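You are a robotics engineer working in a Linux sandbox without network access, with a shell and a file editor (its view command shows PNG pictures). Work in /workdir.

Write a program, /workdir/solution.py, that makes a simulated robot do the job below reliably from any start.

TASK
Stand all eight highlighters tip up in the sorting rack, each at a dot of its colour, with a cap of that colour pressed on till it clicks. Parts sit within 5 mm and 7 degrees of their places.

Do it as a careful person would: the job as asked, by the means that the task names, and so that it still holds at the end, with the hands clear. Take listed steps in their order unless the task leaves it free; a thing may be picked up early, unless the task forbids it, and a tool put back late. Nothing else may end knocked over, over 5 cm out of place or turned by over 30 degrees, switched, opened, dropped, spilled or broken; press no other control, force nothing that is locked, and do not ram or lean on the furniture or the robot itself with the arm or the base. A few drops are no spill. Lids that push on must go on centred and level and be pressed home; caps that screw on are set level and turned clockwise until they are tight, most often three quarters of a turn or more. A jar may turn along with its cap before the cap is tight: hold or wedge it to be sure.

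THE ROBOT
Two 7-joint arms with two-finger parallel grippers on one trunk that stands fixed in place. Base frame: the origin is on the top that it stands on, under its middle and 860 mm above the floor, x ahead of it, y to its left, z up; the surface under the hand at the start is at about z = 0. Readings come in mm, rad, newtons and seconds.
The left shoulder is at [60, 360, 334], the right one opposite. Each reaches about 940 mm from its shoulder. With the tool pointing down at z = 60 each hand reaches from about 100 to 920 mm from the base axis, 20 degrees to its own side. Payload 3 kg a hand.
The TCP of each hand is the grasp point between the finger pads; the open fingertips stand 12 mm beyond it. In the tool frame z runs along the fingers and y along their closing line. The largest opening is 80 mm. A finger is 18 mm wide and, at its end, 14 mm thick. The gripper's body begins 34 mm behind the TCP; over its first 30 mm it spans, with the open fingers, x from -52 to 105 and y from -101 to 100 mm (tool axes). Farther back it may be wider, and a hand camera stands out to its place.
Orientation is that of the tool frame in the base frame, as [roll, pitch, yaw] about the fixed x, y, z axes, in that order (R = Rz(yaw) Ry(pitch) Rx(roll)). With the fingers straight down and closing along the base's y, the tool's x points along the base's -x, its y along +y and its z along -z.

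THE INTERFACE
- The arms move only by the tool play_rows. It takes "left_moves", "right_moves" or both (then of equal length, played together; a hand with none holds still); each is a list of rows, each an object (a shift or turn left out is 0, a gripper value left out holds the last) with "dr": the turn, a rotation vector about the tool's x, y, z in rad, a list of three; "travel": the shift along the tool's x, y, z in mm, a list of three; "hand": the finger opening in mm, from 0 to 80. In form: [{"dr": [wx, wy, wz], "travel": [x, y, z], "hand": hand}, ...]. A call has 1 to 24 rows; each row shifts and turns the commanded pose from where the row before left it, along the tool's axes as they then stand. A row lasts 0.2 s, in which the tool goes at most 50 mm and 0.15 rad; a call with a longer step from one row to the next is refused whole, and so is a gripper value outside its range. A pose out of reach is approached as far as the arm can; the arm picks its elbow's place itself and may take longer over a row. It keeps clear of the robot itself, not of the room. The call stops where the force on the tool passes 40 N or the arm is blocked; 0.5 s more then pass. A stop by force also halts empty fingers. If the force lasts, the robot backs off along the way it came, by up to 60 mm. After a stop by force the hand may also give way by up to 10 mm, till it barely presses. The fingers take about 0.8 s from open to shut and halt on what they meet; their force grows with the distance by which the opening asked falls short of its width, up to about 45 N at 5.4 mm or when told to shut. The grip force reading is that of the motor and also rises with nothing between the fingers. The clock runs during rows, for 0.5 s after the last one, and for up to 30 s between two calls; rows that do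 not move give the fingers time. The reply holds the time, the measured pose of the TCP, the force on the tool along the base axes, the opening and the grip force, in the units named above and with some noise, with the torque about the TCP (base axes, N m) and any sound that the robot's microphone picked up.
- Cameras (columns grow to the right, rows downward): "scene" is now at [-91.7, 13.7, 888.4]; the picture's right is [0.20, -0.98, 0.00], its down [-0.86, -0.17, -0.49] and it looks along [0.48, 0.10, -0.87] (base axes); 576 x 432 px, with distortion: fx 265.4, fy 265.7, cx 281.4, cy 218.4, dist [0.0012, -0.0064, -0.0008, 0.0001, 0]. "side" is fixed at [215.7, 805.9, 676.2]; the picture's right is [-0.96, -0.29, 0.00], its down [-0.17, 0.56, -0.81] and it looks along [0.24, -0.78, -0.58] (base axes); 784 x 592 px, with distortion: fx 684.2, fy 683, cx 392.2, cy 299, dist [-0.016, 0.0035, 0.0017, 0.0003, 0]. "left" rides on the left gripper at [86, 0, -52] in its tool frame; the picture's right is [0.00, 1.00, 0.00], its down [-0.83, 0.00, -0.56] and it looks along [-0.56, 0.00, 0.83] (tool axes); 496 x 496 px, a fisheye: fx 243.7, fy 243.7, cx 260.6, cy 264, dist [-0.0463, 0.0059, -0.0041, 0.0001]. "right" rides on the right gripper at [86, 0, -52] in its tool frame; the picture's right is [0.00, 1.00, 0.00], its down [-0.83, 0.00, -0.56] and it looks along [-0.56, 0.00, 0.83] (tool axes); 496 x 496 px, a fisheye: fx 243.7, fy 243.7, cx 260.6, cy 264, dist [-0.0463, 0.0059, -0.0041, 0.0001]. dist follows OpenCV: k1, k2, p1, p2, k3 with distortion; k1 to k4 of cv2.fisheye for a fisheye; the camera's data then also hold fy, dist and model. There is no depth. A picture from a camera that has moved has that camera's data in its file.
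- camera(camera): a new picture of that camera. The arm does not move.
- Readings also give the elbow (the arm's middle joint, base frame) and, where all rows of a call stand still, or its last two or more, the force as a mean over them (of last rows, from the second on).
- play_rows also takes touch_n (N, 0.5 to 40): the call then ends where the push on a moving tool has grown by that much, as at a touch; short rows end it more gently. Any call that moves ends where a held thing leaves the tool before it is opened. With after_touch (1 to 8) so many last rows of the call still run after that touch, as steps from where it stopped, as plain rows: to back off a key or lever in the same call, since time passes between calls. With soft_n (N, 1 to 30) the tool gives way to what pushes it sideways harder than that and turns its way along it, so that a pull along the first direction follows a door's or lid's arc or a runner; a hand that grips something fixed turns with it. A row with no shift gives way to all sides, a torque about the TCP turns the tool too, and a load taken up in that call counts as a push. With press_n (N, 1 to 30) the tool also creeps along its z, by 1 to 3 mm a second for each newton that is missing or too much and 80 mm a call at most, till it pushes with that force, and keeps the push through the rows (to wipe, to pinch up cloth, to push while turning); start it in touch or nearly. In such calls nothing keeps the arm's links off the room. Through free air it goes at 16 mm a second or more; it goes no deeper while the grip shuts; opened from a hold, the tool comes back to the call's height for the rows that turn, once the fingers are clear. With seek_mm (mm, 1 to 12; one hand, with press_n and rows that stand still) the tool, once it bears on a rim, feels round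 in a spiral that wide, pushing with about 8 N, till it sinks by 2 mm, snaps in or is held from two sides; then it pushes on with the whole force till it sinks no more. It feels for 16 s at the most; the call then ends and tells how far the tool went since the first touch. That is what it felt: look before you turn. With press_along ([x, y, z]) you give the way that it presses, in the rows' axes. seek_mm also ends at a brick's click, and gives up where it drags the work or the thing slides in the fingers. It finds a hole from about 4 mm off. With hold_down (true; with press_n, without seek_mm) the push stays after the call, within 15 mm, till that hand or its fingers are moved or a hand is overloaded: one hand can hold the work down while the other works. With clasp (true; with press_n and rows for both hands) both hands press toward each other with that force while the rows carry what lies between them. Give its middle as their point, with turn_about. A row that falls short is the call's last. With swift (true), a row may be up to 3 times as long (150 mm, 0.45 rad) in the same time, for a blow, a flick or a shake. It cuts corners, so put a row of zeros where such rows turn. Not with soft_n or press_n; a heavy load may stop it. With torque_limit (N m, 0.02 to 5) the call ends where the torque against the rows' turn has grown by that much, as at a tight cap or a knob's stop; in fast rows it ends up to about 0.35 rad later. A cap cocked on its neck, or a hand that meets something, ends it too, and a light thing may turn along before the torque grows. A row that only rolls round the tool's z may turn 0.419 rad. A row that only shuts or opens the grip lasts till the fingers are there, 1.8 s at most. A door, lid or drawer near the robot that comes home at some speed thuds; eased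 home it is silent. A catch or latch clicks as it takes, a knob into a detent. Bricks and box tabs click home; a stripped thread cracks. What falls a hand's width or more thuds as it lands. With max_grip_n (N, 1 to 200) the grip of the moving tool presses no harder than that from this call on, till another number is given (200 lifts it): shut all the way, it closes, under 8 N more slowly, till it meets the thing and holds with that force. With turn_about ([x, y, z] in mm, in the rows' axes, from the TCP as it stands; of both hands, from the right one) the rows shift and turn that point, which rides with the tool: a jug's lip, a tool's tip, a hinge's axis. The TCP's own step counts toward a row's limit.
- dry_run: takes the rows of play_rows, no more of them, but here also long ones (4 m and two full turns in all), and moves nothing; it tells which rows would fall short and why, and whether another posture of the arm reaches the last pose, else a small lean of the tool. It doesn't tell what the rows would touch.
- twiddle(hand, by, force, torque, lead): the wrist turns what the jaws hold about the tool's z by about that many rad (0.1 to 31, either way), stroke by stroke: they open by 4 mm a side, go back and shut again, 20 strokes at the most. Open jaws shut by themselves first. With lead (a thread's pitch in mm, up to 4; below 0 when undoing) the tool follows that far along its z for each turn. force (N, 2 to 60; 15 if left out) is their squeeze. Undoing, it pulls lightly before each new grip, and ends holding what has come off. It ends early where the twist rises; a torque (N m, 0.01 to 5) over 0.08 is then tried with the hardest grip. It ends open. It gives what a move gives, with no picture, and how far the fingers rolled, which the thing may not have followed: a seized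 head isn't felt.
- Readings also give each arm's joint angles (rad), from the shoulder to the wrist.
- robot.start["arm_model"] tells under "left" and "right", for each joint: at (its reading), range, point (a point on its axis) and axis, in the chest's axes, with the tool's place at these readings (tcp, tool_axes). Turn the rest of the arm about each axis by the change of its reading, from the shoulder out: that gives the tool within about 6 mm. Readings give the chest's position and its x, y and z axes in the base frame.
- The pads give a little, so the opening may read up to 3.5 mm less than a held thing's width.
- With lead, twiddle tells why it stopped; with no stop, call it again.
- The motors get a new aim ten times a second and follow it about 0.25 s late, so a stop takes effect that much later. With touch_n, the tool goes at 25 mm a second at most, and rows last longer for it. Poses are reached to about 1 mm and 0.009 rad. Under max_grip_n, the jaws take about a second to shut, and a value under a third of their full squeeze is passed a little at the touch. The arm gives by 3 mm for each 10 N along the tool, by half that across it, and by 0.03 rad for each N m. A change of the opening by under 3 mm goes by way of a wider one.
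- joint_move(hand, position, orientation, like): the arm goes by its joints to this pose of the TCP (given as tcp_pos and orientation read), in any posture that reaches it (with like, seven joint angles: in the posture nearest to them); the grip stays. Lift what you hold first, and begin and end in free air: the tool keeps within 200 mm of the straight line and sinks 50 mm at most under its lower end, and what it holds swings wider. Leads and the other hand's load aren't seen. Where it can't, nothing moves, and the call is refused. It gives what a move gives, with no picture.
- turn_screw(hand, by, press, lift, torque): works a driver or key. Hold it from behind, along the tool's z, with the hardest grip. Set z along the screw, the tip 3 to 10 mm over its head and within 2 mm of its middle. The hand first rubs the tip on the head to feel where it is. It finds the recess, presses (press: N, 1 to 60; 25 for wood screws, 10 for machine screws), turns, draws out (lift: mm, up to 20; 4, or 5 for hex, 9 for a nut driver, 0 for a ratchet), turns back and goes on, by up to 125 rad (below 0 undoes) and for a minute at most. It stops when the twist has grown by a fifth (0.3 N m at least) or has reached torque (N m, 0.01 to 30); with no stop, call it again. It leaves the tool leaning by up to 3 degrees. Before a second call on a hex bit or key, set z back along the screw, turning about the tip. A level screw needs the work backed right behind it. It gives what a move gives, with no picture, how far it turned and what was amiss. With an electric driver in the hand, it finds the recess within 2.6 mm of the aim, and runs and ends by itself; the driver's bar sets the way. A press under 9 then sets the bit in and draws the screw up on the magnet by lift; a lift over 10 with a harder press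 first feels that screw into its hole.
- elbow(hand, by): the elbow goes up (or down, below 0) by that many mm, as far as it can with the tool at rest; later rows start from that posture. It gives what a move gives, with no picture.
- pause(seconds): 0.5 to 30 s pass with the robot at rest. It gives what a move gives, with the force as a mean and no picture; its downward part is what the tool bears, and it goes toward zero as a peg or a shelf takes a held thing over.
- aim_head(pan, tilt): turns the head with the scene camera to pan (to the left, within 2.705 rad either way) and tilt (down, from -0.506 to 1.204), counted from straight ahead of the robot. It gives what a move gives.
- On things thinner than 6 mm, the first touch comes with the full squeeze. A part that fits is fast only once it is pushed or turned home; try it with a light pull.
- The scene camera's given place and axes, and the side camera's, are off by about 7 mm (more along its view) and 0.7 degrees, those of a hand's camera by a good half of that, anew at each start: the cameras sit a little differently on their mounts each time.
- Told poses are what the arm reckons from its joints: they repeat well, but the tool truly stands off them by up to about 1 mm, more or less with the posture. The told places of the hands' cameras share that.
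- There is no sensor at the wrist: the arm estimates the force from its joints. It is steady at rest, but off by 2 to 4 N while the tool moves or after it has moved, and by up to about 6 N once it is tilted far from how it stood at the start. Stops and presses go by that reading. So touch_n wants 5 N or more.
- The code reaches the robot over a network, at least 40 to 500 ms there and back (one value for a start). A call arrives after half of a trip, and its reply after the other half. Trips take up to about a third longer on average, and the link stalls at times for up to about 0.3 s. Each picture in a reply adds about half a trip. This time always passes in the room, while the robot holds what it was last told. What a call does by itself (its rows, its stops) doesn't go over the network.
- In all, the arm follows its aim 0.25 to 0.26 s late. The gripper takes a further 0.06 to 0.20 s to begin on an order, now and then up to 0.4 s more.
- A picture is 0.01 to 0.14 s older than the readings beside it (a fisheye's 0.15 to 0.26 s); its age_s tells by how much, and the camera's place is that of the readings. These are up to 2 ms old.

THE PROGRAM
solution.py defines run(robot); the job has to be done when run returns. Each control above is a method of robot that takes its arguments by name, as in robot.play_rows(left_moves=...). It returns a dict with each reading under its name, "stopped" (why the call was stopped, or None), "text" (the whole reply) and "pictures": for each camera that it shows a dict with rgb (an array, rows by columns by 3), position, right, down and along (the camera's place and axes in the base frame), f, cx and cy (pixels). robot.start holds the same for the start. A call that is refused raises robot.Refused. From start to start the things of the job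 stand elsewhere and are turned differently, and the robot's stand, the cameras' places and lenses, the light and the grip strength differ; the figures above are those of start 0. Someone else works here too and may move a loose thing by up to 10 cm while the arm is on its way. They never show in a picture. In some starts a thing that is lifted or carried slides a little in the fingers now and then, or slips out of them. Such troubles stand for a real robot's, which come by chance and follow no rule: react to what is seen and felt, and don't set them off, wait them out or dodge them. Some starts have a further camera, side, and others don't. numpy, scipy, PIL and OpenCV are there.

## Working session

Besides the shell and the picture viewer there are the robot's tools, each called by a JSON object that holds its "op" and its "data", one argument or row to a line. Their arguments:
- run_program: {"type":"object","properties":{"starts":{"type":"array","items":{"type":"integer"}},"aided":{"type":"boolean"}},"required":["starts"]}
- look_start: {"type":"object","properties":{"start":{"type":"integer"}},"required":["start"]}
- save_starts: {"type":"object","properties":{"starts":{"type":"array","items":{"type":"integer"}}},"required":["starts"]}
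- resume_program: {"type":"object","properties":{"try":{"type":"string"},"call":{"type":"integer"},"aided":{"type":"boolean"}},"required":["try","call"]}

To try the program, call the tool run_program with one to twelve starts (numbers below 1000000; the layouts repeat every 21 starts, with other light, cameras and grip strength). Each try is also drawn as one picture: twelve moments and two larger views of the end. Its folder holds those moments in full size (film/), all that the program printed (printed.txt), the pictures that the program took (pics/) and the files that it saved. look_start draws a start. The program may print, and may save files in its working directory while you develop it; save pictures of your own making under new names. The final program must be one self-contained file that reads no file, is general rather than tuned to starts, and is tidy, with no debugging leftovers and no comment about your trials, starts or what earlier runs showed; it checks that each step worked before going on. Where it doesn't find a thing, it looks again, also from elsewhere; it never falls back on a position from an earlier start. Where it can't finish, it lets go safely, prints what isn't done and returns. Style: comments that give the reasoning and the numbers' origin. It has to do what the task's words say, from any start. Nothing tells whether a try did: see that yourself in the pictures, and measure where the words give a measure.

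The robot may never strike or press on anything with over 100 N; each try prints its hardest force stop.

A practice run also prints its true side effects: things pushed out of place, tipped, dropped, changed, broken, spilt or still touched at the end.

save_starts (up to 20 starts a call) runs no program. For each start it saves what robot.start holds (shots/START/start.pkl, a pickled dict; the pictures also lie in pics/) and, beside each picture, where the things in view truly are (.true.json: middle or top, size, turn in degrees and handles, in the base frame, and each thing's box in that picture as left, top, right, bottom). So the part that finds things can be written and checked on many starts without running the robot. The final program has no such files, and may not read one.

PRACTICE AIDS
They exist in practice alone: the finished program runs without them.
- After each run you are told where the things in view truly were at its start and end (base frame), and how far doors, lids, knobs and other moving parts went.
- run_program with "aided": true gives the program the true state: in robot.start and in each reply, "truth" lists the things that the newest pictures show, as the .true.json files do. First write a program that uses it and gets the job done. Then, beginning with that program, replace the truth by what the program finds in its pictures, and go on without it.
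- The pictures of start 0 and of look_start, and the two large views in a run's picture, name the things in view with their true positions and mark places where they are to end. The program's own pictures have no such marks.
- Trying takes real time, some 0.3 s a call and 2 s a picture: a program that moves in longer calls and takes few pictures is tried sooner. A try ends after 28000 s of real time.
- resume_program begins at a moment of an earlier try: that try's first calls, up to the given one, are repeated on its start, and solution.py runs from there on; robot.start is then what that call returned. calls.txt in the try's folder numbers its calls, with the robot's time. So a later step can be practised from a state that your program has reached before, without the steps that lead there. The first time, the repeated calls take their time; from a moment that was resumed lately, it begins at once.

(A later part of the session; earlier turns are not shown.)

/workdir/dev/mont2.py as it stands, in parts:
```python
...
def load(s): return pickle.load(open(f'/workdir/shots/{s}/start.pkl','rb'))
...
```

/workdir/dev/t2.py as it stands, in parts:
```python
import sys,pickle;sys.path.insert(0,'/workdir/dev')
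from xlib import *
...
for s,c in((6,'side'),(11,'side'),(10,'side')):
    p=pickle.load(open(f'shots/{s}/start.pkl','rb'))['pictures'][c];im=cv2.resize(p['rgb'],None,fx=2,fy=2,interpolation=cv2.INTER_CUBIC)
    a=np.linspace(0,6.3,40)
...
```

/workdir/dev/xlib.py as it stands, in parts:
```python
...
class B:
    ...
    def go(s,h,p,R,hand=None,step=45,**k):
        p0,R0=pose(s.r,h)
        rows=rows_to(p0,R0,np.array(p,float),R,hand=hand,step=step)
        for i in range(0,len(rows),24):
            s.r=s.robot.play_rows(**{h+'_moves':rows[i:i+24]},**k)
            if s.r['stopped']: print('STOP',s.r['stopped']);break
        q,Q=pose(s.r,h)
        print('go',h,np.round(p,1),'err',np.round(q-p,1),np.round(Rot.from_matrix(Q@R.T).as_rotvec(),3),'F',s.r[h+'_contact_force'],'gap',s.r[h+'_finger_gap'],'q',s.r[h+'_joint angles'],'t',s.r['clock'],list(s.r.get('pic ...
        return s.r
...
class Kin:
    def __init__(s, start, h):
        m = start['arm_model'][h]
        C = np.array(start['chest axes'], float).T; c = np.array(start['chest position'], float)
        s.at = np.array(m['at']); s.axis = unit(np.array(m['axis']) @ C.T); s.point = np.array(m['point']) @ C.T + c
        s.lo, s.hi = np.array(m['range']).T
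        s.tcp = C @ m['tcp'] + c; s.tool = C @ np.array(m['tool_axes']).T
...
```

View /workdir/view/a.png

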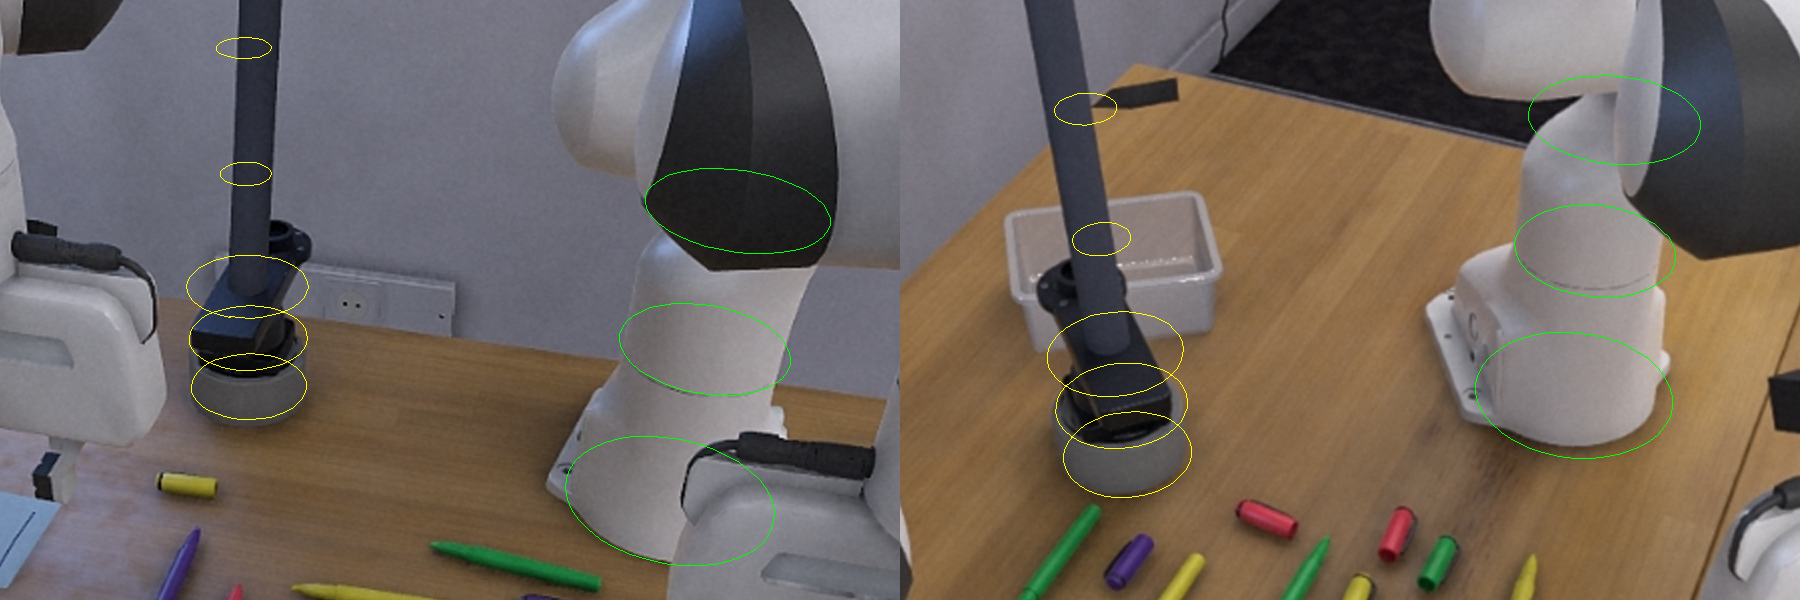

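View /workdir/view/b.png

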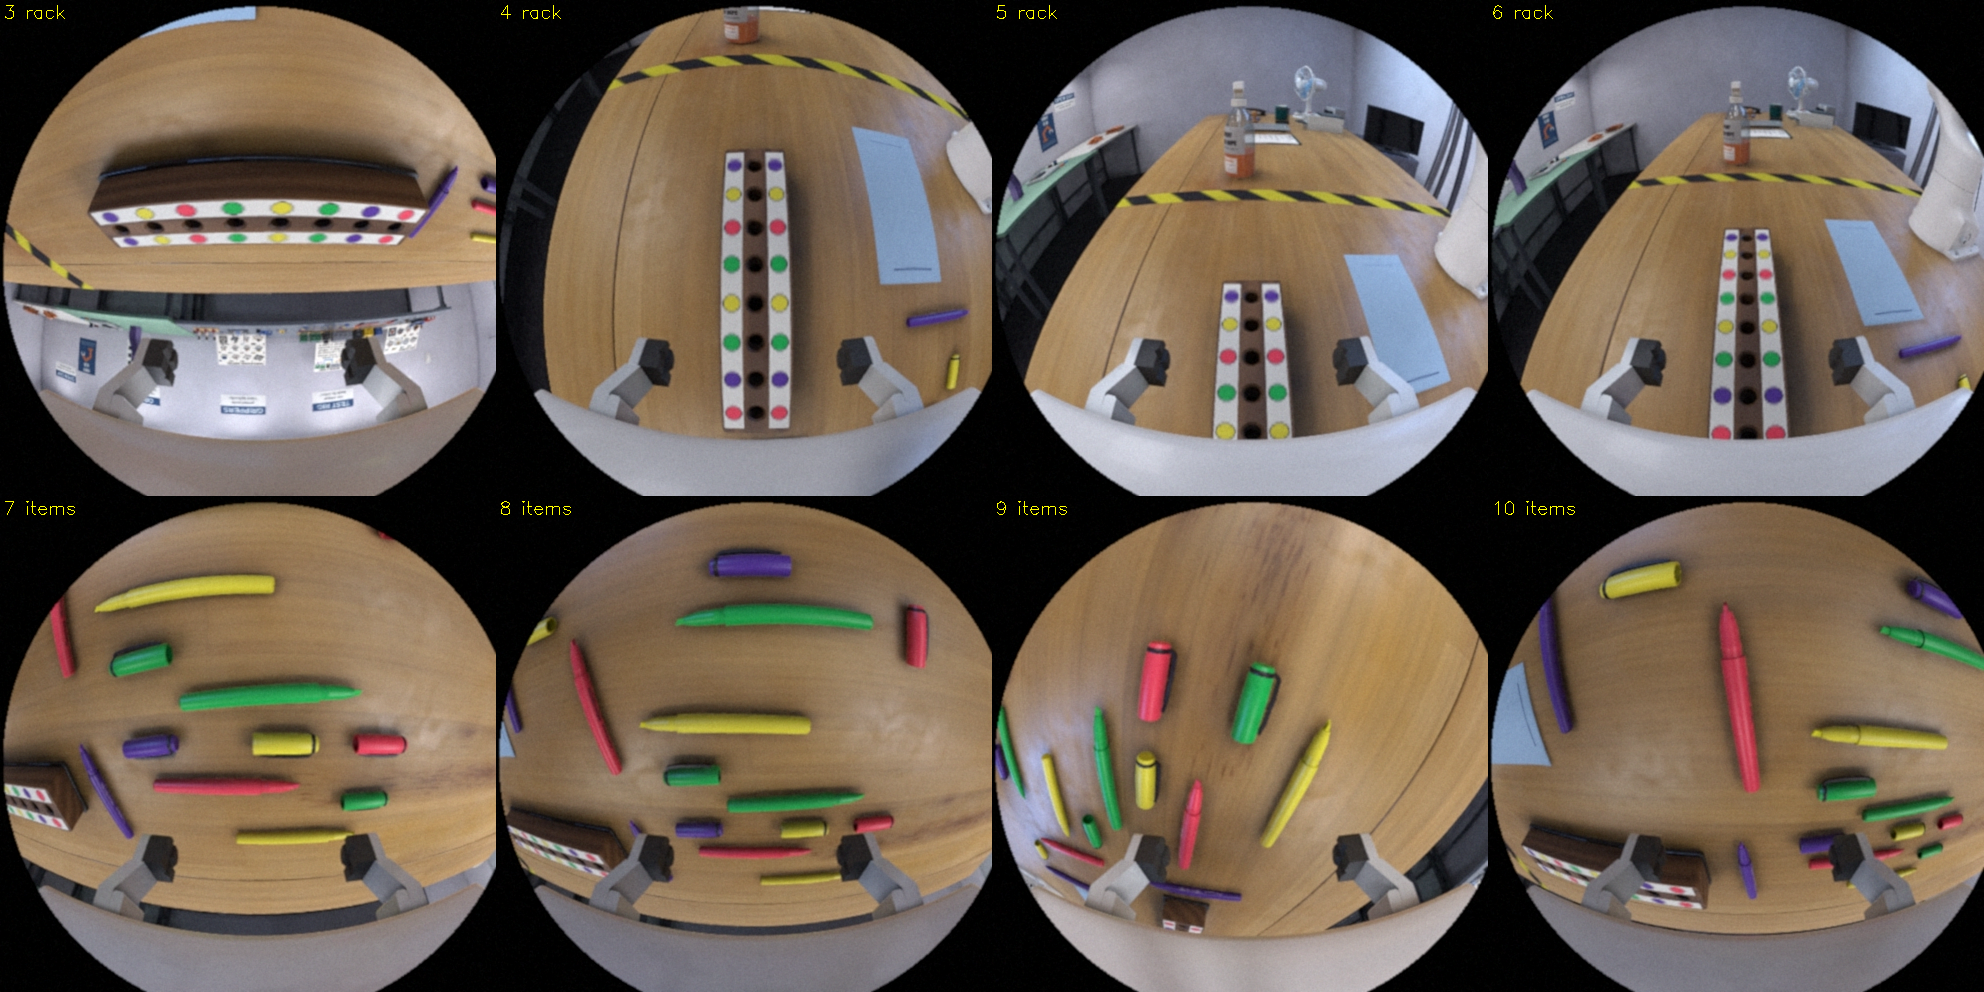

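```bash
cd /workdir; cat > dev/t3.py <<'E'
import sys,pickle;sys.path.insert(0,'/workdir/dev')
from xlib import *
np.set_printoptions(suppress=True,precision=2,linewidth=170)
def proj(P,pic):
    Rc=np.stack([pic['right'],pic['down'],pic['along']],1)
    X=(P-pic['position'])@Rc; r=np.hypot(X[...,0],X[...,1]); th=np.arctan2(r,X[...,2]); k=pic['dist']
    td=th*(1+k[0]*th**2+k[1]*th**4+k[2]*th**6+k[3]*th**8)
    return np.stack([pic['cx']+pic['f']*td*X[...,0]/r,pic['cy']+pic['fy']*td*X[...,1]/r],-1)
ims=[];raw=[]
for s in range(21):
  d=pickle.load(open(f'shots/{s}/start.pkl','rb'))
  for c in('left','right'):
    p=d['pictures'][c];im=p['rgb'][20:250,60:460]
    if c=='left' and s%2==0 or s==11: raw.append(p['rgb'][:330])
    l=np.log(cv2.GaussianBlur(im.astype('f4'),(0,0),.7)+8);ok=im.max(2)>50
    u=(l[...,0]-l[...,1])[ok];v=(l[...,2]-l[...,1])[ok]
    H=np.histogram2d(-v,u,bins=240,range=[[-1.6,1.6],[-1.6,1.6]])[0]
    g=cv2.cvtColor(np.clip(np.log1p(H)*60,0,255).astype('u1'),cv2.COLOR_GRAY2RGB)
    g[120,:,0]=160;g[:,120,0]=160;g[0]=g[:,0]=200;cv2.putText(g,f'{s}{c[0]}',(3,14),0,.5,(255,255,0))
    ims.append(g);print(s,c[0],np.round([np.median(u),np.median(v)],2),int(np.median(im[ok][:,1])),end=' | ')
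cv2.imwrite('view/a.png',np.vstack([np.hstack(ims[i:i+7]) for i in range(0,28,7)])[...,::-1])
cv2.imwrite('view/b.png',np.vstack([np.hstack(raw[i:i+4]) for i in range(0,12,4)])[...,::-1])
E
python3 dev/t3.py
```

```text
0 l [ 0.2  -0.31] 134 | 0 r [ 0.22 -0.28] 109 | 1 l [ 0.25 -0.3 ] 130 | 1 r [ 0.24 -0.33] 97 | 2 l [ 0.22 -0.33] 126 | 2 r [ 0.22 -0.32] 106 | 3 l [ 0.26 -0.35] 118 | 3 r [ 0.29 -0.33] 123 | 4 l [ 0.26 -0.41] 130 | 4 r [ 0.25 -0.36] 115 | 5 l [ 0.25 -0.35] 108 | 5 r [ 0.21 -0.28] 99 | 6 l [ 0.16 -0.27] 144 | 6 r [ 0.16 -0.22] 102 | 7 l [ 0.16 -0.28] 119 | 7 r [ 0.24 -0.28] 112 | 8 l [ 0.26 -0.35] 125 | 8 r [ 0.22 -0.29] 123 | 9 l [ 0.2  -0.32] 138 | 9 r [ 0.22 -0.3 ] 103 | 10 l [ 0.23 -0.36] 135 | 10 r [ 0.24 -0.34] 127 | 11 l [ 0.21 -0.34] 144 | 11 r [ 0.21 -0.27] 128 | 12 l [ 0.15 -0.26] 106 | 12 r [ 0.22 -0.36] 109 | 13 l [ 0.23 -0.28] 122 | 13 r [ 0.22 -0.29] 119 | 14 l [ 0.19 -0.29] 145 | 14 r [ 0.22 -0.28] 143 | 15 l [ 0.24 -0.33] 157 | 15 r [ 0.22 -0.3 ] 137 | 16 l [ 0.22 -0.3 ] 117 | 16 r [ 0.27 -0.31] 118 | 17 l [ 0.2  -0.33] 138 | 17 r [ 0.23 -0.35] 113 | 18 l [ 0.15 -0.23] 131 | 18 r [ 0.21 -0.24] 155 | 19 l [ 0.25 -0.42] 121 | 19 r [ 0.21 -0.34] 132 | 20 l [ 0.22 -0.32] 136 | 20 r [ 0.2  -0.29] 157 | 
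```

View /workdir/view/a.png

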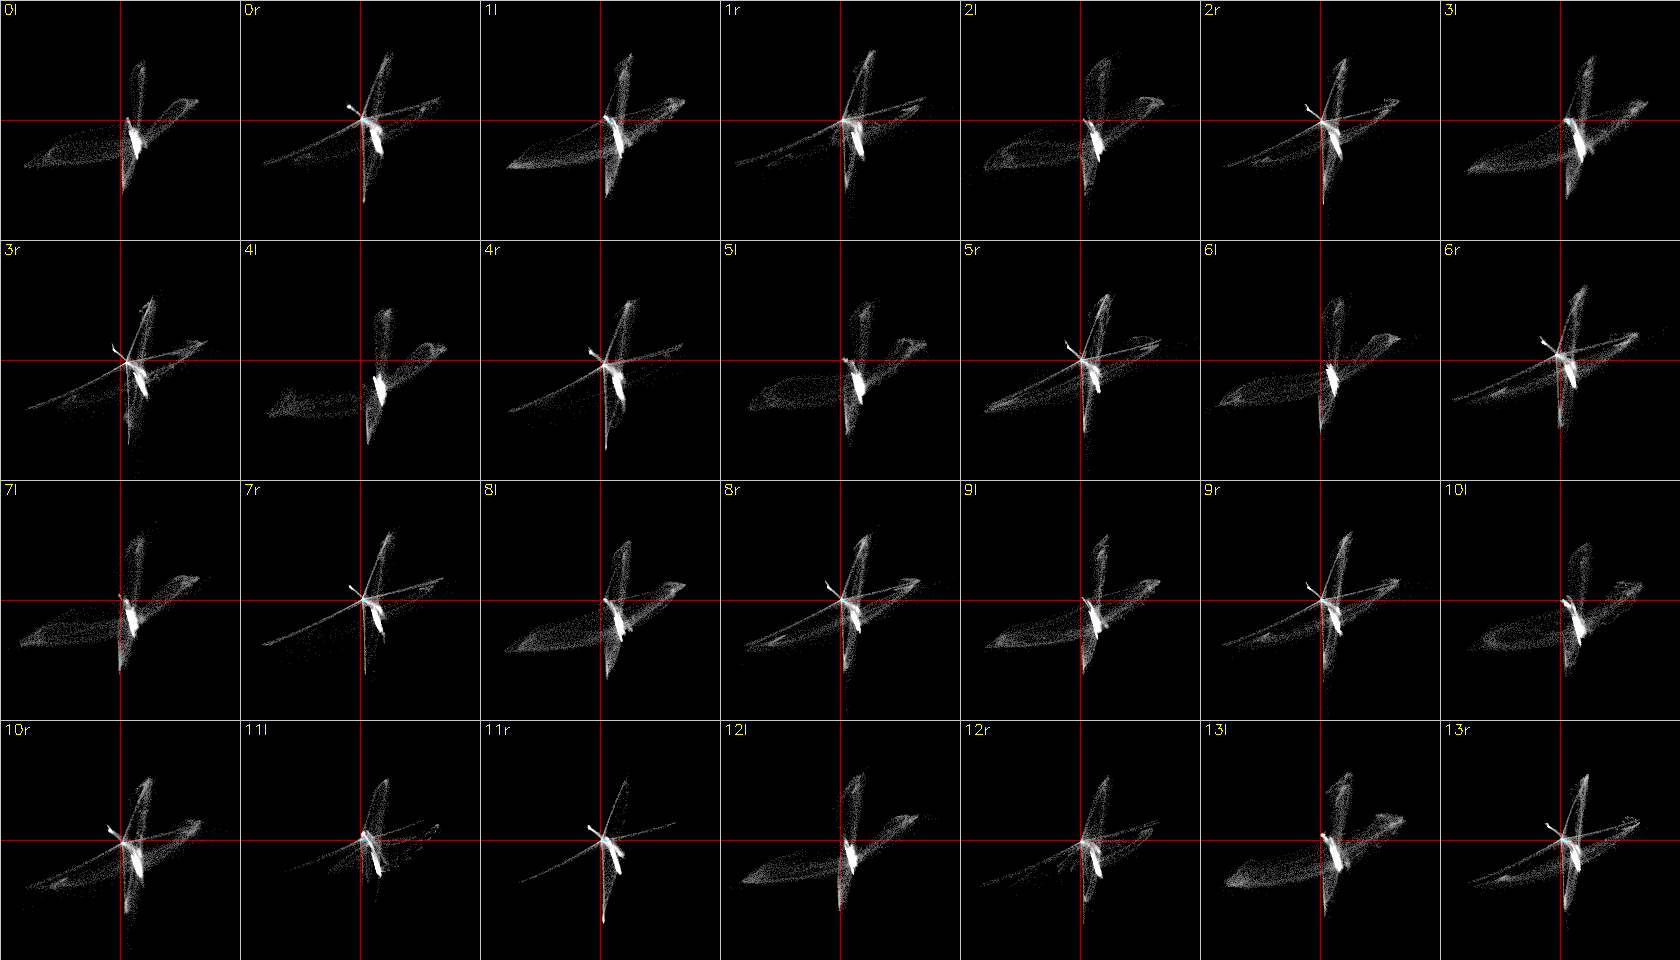

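View /workdir/view/b.png

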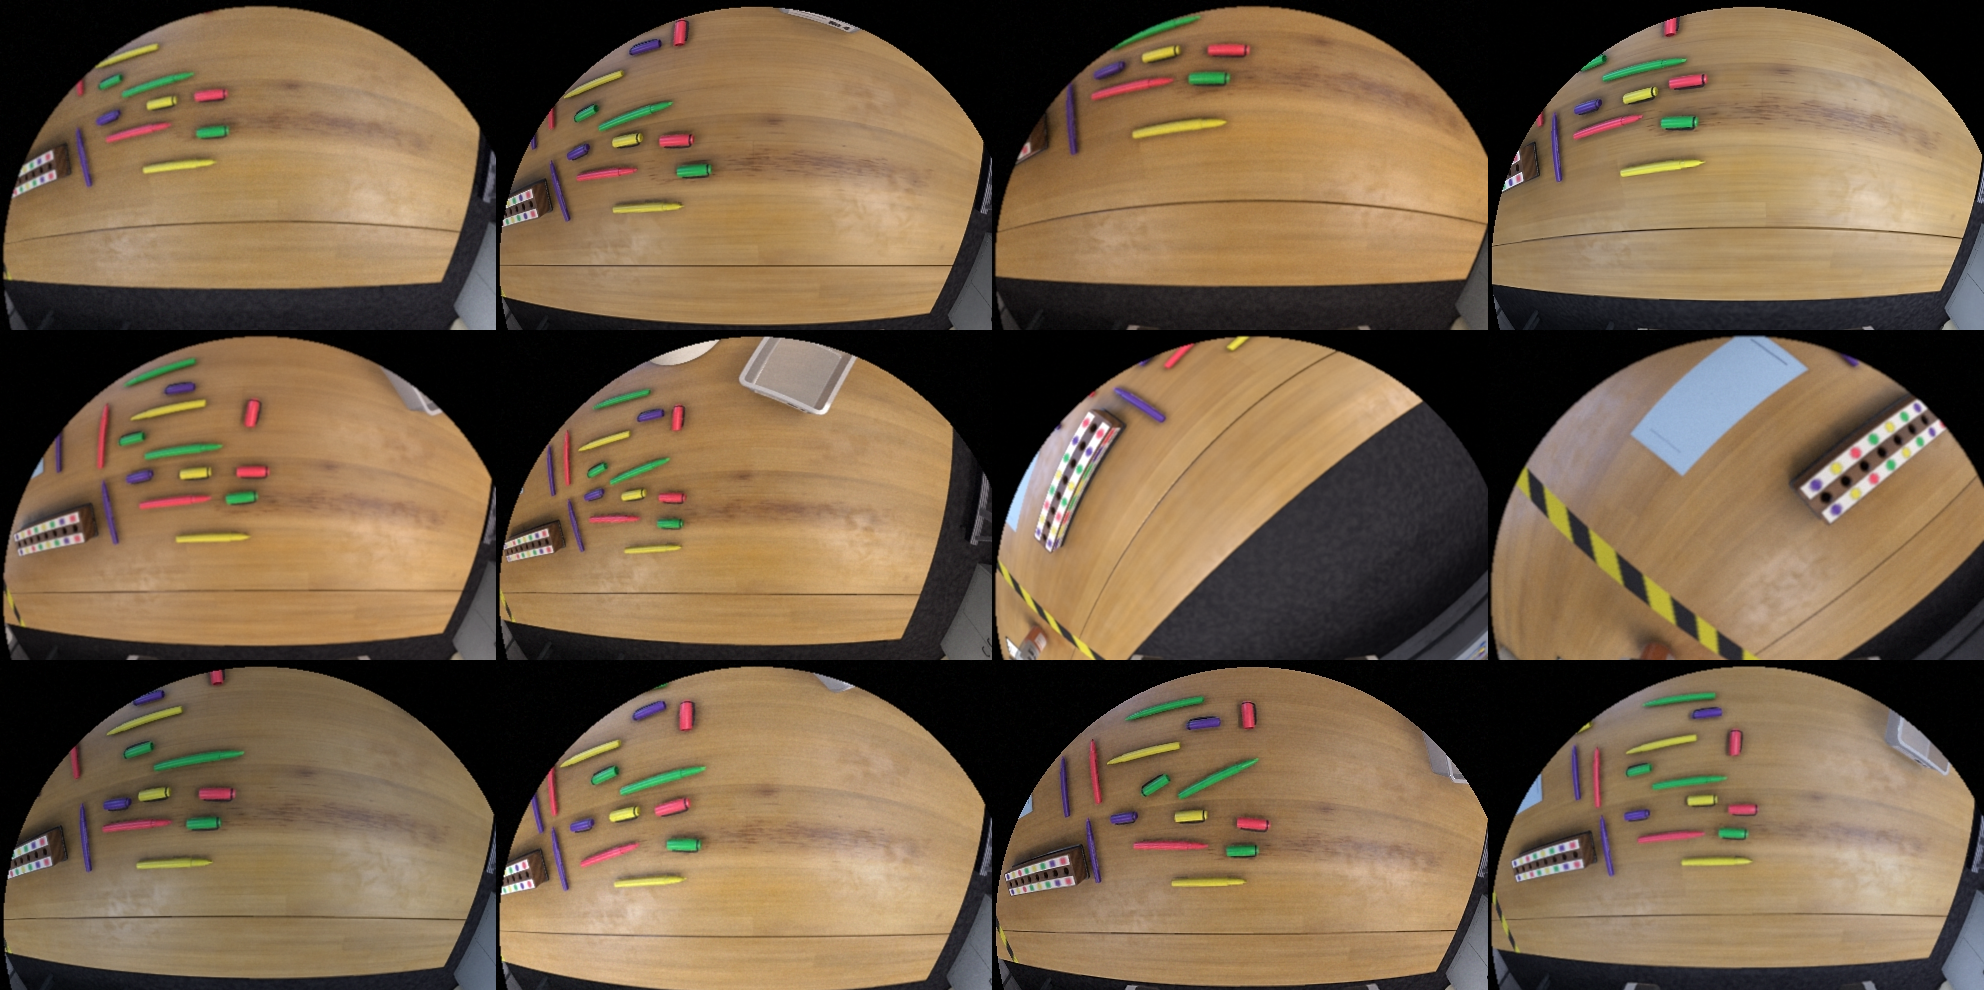

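```bash
cd /workdir; mkdir -p src; cat > src/a_base.py <<'E'
"""Stand eight highlighters tip up in the sorting rack and click a cap onto each.

A part is gripped across its body from above, its top toward the hand's camera. A quarter turn of the
hand then stands it upright, with the camera looking down along it at the rack. The hand comes in along
the row of holes, so the rack is filled from its far end, pen and cap in turn: what already stands is
then always beyond the fingertips.

Lengths are in mm, angles in rad, and places in the base frame unless a comment says otherwise.
"""
from dataclasses import dataclass, replace
from itertools import combinations

import cv2
import numpy as np
from scipy.optimize import least_squares
from scipy.spatial.transform import Rotation

UP = np.array([0.0, 0.0, 1.0])
COLOURS = ("red", "yellow", "green", "purple")

# The rack, as measured with the hand's camera and by touch: a block with one row of holes and a
# coloured dot on either side of each hole. Its half size takes in the foot that stands out around it.
HOLES = 8
PITCH = 34.0
DOT_OFFSET = 20.5
DOT_RADIUS = 7.5
RACK_TOP = 44.0
HOLE_FLOOR = 8.0
RACK_HALF = np.array([143.0, 36.0])

# The hand's camera in the tool's frame, from the robot's description; columns: right, down, along.
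CAMERA_PLACE = np.array([86.0, 0.0, -52.0])
CAMERA_AXES = np.array([[0.0, -0.8275, -0.5615], [1.0, 0.0, 0.0], [0.0, -0.5615, 0.8275]])


# ---------------------------------------------------------------------------------------------- geometry

def unit(v):
    v = np.asarray(v, float)
    return v / np.linalg.norm(v, axis=-1, keepdims=True)


def heading(angle):
    return np.array([np.cos(angle), np.sin(angle), 0.0])


def spin(vector):
    return Rotation.from_rotvec(vector).as_matrix()


def frame(z, x):
    """The axes whose z is given and whose x is as near to the given one as it can be."""
    z = unit(z)
    x = unit(x - z * (np.asarray(x) @ z))
    return np.stack([x, np.cross(z, x), z], axis=1)


def apply(R, v):
    """Matrices times vectors, for stacks of either."""
    return np.einsum("...ij,...j->...i", R, v)


def angle_between(a, b):
    return float(np.arccos(np.clip(unit(a) @ unit(b), -1, 1)))


def segment_distance(points, a, b):
    along = np.clip((points - a) @ (b - a) / ((b - a) @ (b - a)), 0, 1)
    return np.linalg.norm(points - a - along[..., None] * (b - a), axis=-1)


@dataclass(frozen=True, eq=False)
class Pose:
    p: np.ndarray
    R: np.ndarray

    def out(self, points):
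        """From this frame to the one that it is given in."""
        return np.asarray(points, float) @ self.R.T + self.p

    def into(self, points):
        return (np.asarray(points, float) - self.p) @ self.R

    def shifted(self, by):
        return Pose(self.p + by, self.R)

    def inverse(self):
        return Pose(-self.R.T @ self.p, self.R.T)

    def __matmul__(self, other):
        return Pose(self.out(other.p), self.R @ other.R)
E
cat > src/b_view.py <<'E'


# ------------------------------------------------------------------------------------------------ vision

class View:
    """A picture from a hand's fisheye camera, with the parts' colours picked out."""

    def __init__(self, picture, tool, mount, gap):
        self.tool, self.camera, self.gap = tool, tool @ mount, gap
        self.focal = np.array([picture["f"], picture.get("fy", picture["f"])])
        self.centre = np.array([picture["cx"], picture["cy"]])
        self.dist = picture["dist"]
        self.rgb = cv2.GaussianBlur(np.asarray(picture["rgb"], np.float32), (0, 0), 0.6)
        red, green, blue = np.moveaxis(self.rgb, 2, 0)
        self.light = red + green + blue

        # Wood, white, grey and black, in light or shadow, all lie in one plane of colour space. The
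        # distance from that plane (the tint) is positive for red and purple, negative for yellow and
        # green, and a highlight does not change it. The plane is fitted anew for each colour cast.
        pixels = self.rgb[::6, ::6].reshape(-1, 3)
        pixels = pixels[(pixels.sum(1) > 120) & (pixels.max(1) < 245)]
        weights = np.array([0.55, 0.45])
        for tolerance in (0.06, 0.03, 0.02):
            plain = pixels[np.abs(pixels[:, ::2] @ weights - pixels[:, 1]) < tolerance * pixels[:, 1]]
            if len(plain) > 200:
                weights = np.linalg.lstsq(plain[:, ::2], plain[:, 1], rcond=None)[0]
        self.tint = (weights[0] * red + weights[1] * blue - green).astype(np.float32)

        # The limits lie at about 0.4 of each colour's own share of tint, clear of the rack's brown (0.04).
        share = self.tint / (self.light + 40)
        greens = (share < -0.10) & (green > 1.25 * red)
        green_fringe = cv2.dilate(greens.astype(np.uint8), np.ones((5, 5), np.uint8)) > 0
        self.masks = {"red": (share > 0.095) & (red > 1.25 * blue),
                      "yellow": (share < -0.045) & (green > 1.25 * blue) & ~green_fringe,
                      "green": greens,
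                      "purple": (share > 0.07) & (blue > red)}

    def pixels(self, points):
        x, y, z = np.moveaxis(self.camera.into(points), -1, 0)
        r = np.hypot(x, y) + 1e-9
        angle = np.arctan2(r, z)
        scale = angle * np.polyval(np.r_[self.dist[::-1], 1], np.minimum(angle, 1.3) ** 2) / r
        return np.stack([x * scale, y * scale], -1) * self.focal + self.centre

    def on_level(self, pixels, z):
        """Where the rays through the pixels meet the level z; far off for those that miss it."""
        flat = (pixels - self.centre) / self.focal
        r = np.linalg.norm(flat, axis=-1, keepdims=True) + 1e-9
        angle = r
        for _ in range(5):
            angle = r / np.polyval(np.r_[self.dist[::-1], 1], np.minimum(angle, 1.3) ** 2)
        rays = np.concatenate([flat / r * np.sin(angle), np.cos(angle)], -1) @ self.camera.R.T
        return self.camera.p + rays * (z - self.camera.p[2]) / np.minimum(rays[..., 2:], -1e-3)

    def sample(self, image, pixels):
        grid = np.asarray(pixels, np.float32).reshape(-1, pixels.shape[-2], 2)
        return cv2.remap(image.astype(np.float32), grid, None, cv2.INTER_LINEAR).reshape(pixels.shape[:-1])

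    def tint_of(self, colour):
        return self.tint if colour in ("red", "purple") else -self.tint

    def mm_per_pixel(self, point):
        return float(np.linalg.norm(point - self.camera.p) / self.focal[0])

    def blobs(self, colour, least):
        """The pixels of each patch of a colour; the closing joins what a black ring or lettering parts."""
        mask = cv2.morphologyEx(self.masks[colour].astype(np.uint8), cv2.MORPH_CLOSE, np.ones((3, 3), np.uint8))
        count, labels, stats, _ = cv2.connectedComponentsWithStats(mask)
        for i in range(1, count):
            left, top, width, height, area = stats[i]
            if area >= least:
                rows, columns = np.nonzero(labels[top:top + height, left:left + width] == i)
                yield np.stack([columns + left, rows + top], 1).astype(float)
E
cat > dev/t4.py <<'E'
import sys,pickle;sys.path.insert(0,'/workdir/dev')
exec(open('src/a_base.py').read()+open('src/b_view.py').read())
np.set_printoptions(suppress=True,precision=3,linewidth=170)
L=pickle.load(open('runs/010_start0/log.pkl','rb'))
NOM=Pose(CAMERA_PLACE,CAMERA_AXES)
def tool(d,mode):
    h=d['cam'];T=Pose(np.array(d[h+'_tcp_pos']),Rotation.from_euler('xyz',d[h+'_orientation']).as_matrix())
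    p=d['pic'];u,_,vt=np.linalg.svd(np.stack([p['right'],p['down'],p['along']],1));C=Pose(p['position'],u@vt)@NOM.inverse()
    return [T,C,Pose(T.p,C.R),Pose(C.p,T.R)][mode]
def grid(x):
    a=heading(x[3]);b=np.cross(UP,a)
    return np.array([x[:3]+a*(i-3.5)*x[4]+b*s*x[5] for i in range(8) for s in(-1,1)])
x0=np.array([480,-150,44,np.pi/2,34,20.5]);G0=grid(x0)
for mode in range(4):
    obs=[]
    for d in L[:7]:
        v=View(d['pic'],tool(d,mode),NOM,80);o=[]
        for c in COLOURS:
            for b in v.blobs(c,15):
                P=v.on_level(b,44);m=P.mean(0)
                j=np.linalg.norm(G0-m,axis=1).argmin()
                if np.linalg.norm(G0[j]-m)<10 and np.all(np.ptp(P[:,:2],axis=0)>11) and np.all(np.ptp(P[:,:2],axis=0)<20): o.append((j,*b.mean(0)))
        obs.append((v,np.array(o)))
    def res(x,full=False):
        G=grid(x[:6]);out=[]
        for v,o in obs:
            v.camera=v.tool@NOM@Pose(x[9:12],spin(x[6:9]));out.append(v.pixels(G[o[:,0].astype(int)])-o[:,1:])
        return out if full else np.concatenate(out).ravel()
    r=least_squares(res,np.r_[x0,np.zeros(6)],loss='soft_l1',f_scale=.5)
    print(mode,r.x,np.std(r.fun).round(3),[len(o) for v,o in obs]);print('  ',[tuple(np.round(o.mean(0),2).tolist()) for o in res(r.x,True)], CAMERA_AXES@r.x[9:])
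    if mode==0: pickle.dump(r.x,open('dev/cal0.pkl','wb'))
ims=[]
for i in(4,7,9):
    v=View(L[i]['pic'],tool(L[i],0),NOM,80);o=np.zeros((496,496,3),'u1')
    for c,k in zip(COLOURS,[(255,0,0),(255,255,0),(0,255,0),(160,0,255)]):o[v.masks[c]]=k
    ims.append(np.vstack([cv2.cvtColor(np.clip(128+v.tint*1.5,0,255).astype('u1'),cv2.COLOR_GRAY2RGB),o]))
cv2.imwrite('view/a.png',np.hstack(ims)[...,::-1])
E
python3 dev/t4.py
```

```text
0 [ 479.519 -150.559   44.149    1.572   34.04    20.519    0.006    0.004    0.006    0.906   -3.287   -4.428] 0.128 [16, 16, 16, 8, 15, 9, 10]
   [(-0.05, -0.07), (0.12, -0.03), (-0.08, 0.05), (-0.08, 0.07), (-0.02, -0.01), (-0.06, -0.09), (0.16, 0.14)] [ 5.206  0.906 -1.818]
1 [ 478.926 -149.433   44.866    1.572   34.041   20.527    0.005    0.005    0.005    0.874   -3.142   -4.251] 0.128 [16, 16, 16, 8, 15, 9, 10]
   [(-0.08, 0.02), (-0.0, 0.01), (-0.03, -0.02), (0.18, -0.0), (-0.08, -0.04), (-0.09, -0.02), (0.25, 0.05)] [ 4.987  0.874 -1.754]
2 [ 479.372 -150.353   44.111    1.572   34.035   20.525    0.006    0.004    0.006    0.836   -3.382   -4.484] 0.115 [16, 16, 16, 9, 15, 9, 10]
   [(-0.05, -0.01), (0.02, -0.03), (-0.02, 0.01), (0.04, 0.06), (-0.06, -0.06), (-0.06, -0.06), (0.19, 0.12)] [ 5.316  0.836 -1.811]
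3 [ 479.073 -149.639   44.891    1.572   34.047   20.523    0.005    0.004    0.005    0.938   -3.069   -4.201] 0.131 [16, 16, 16, 8, 15, 9, 10]
   [(-0.07, -0.05), (0.09, 0.01), (-0.09, 0.02), (0.05, 0.01), (-0.04, -0.0), (-0.1, -0.06), (0.22, 0.08)] [ 4.898  0.938 -1.754]
```

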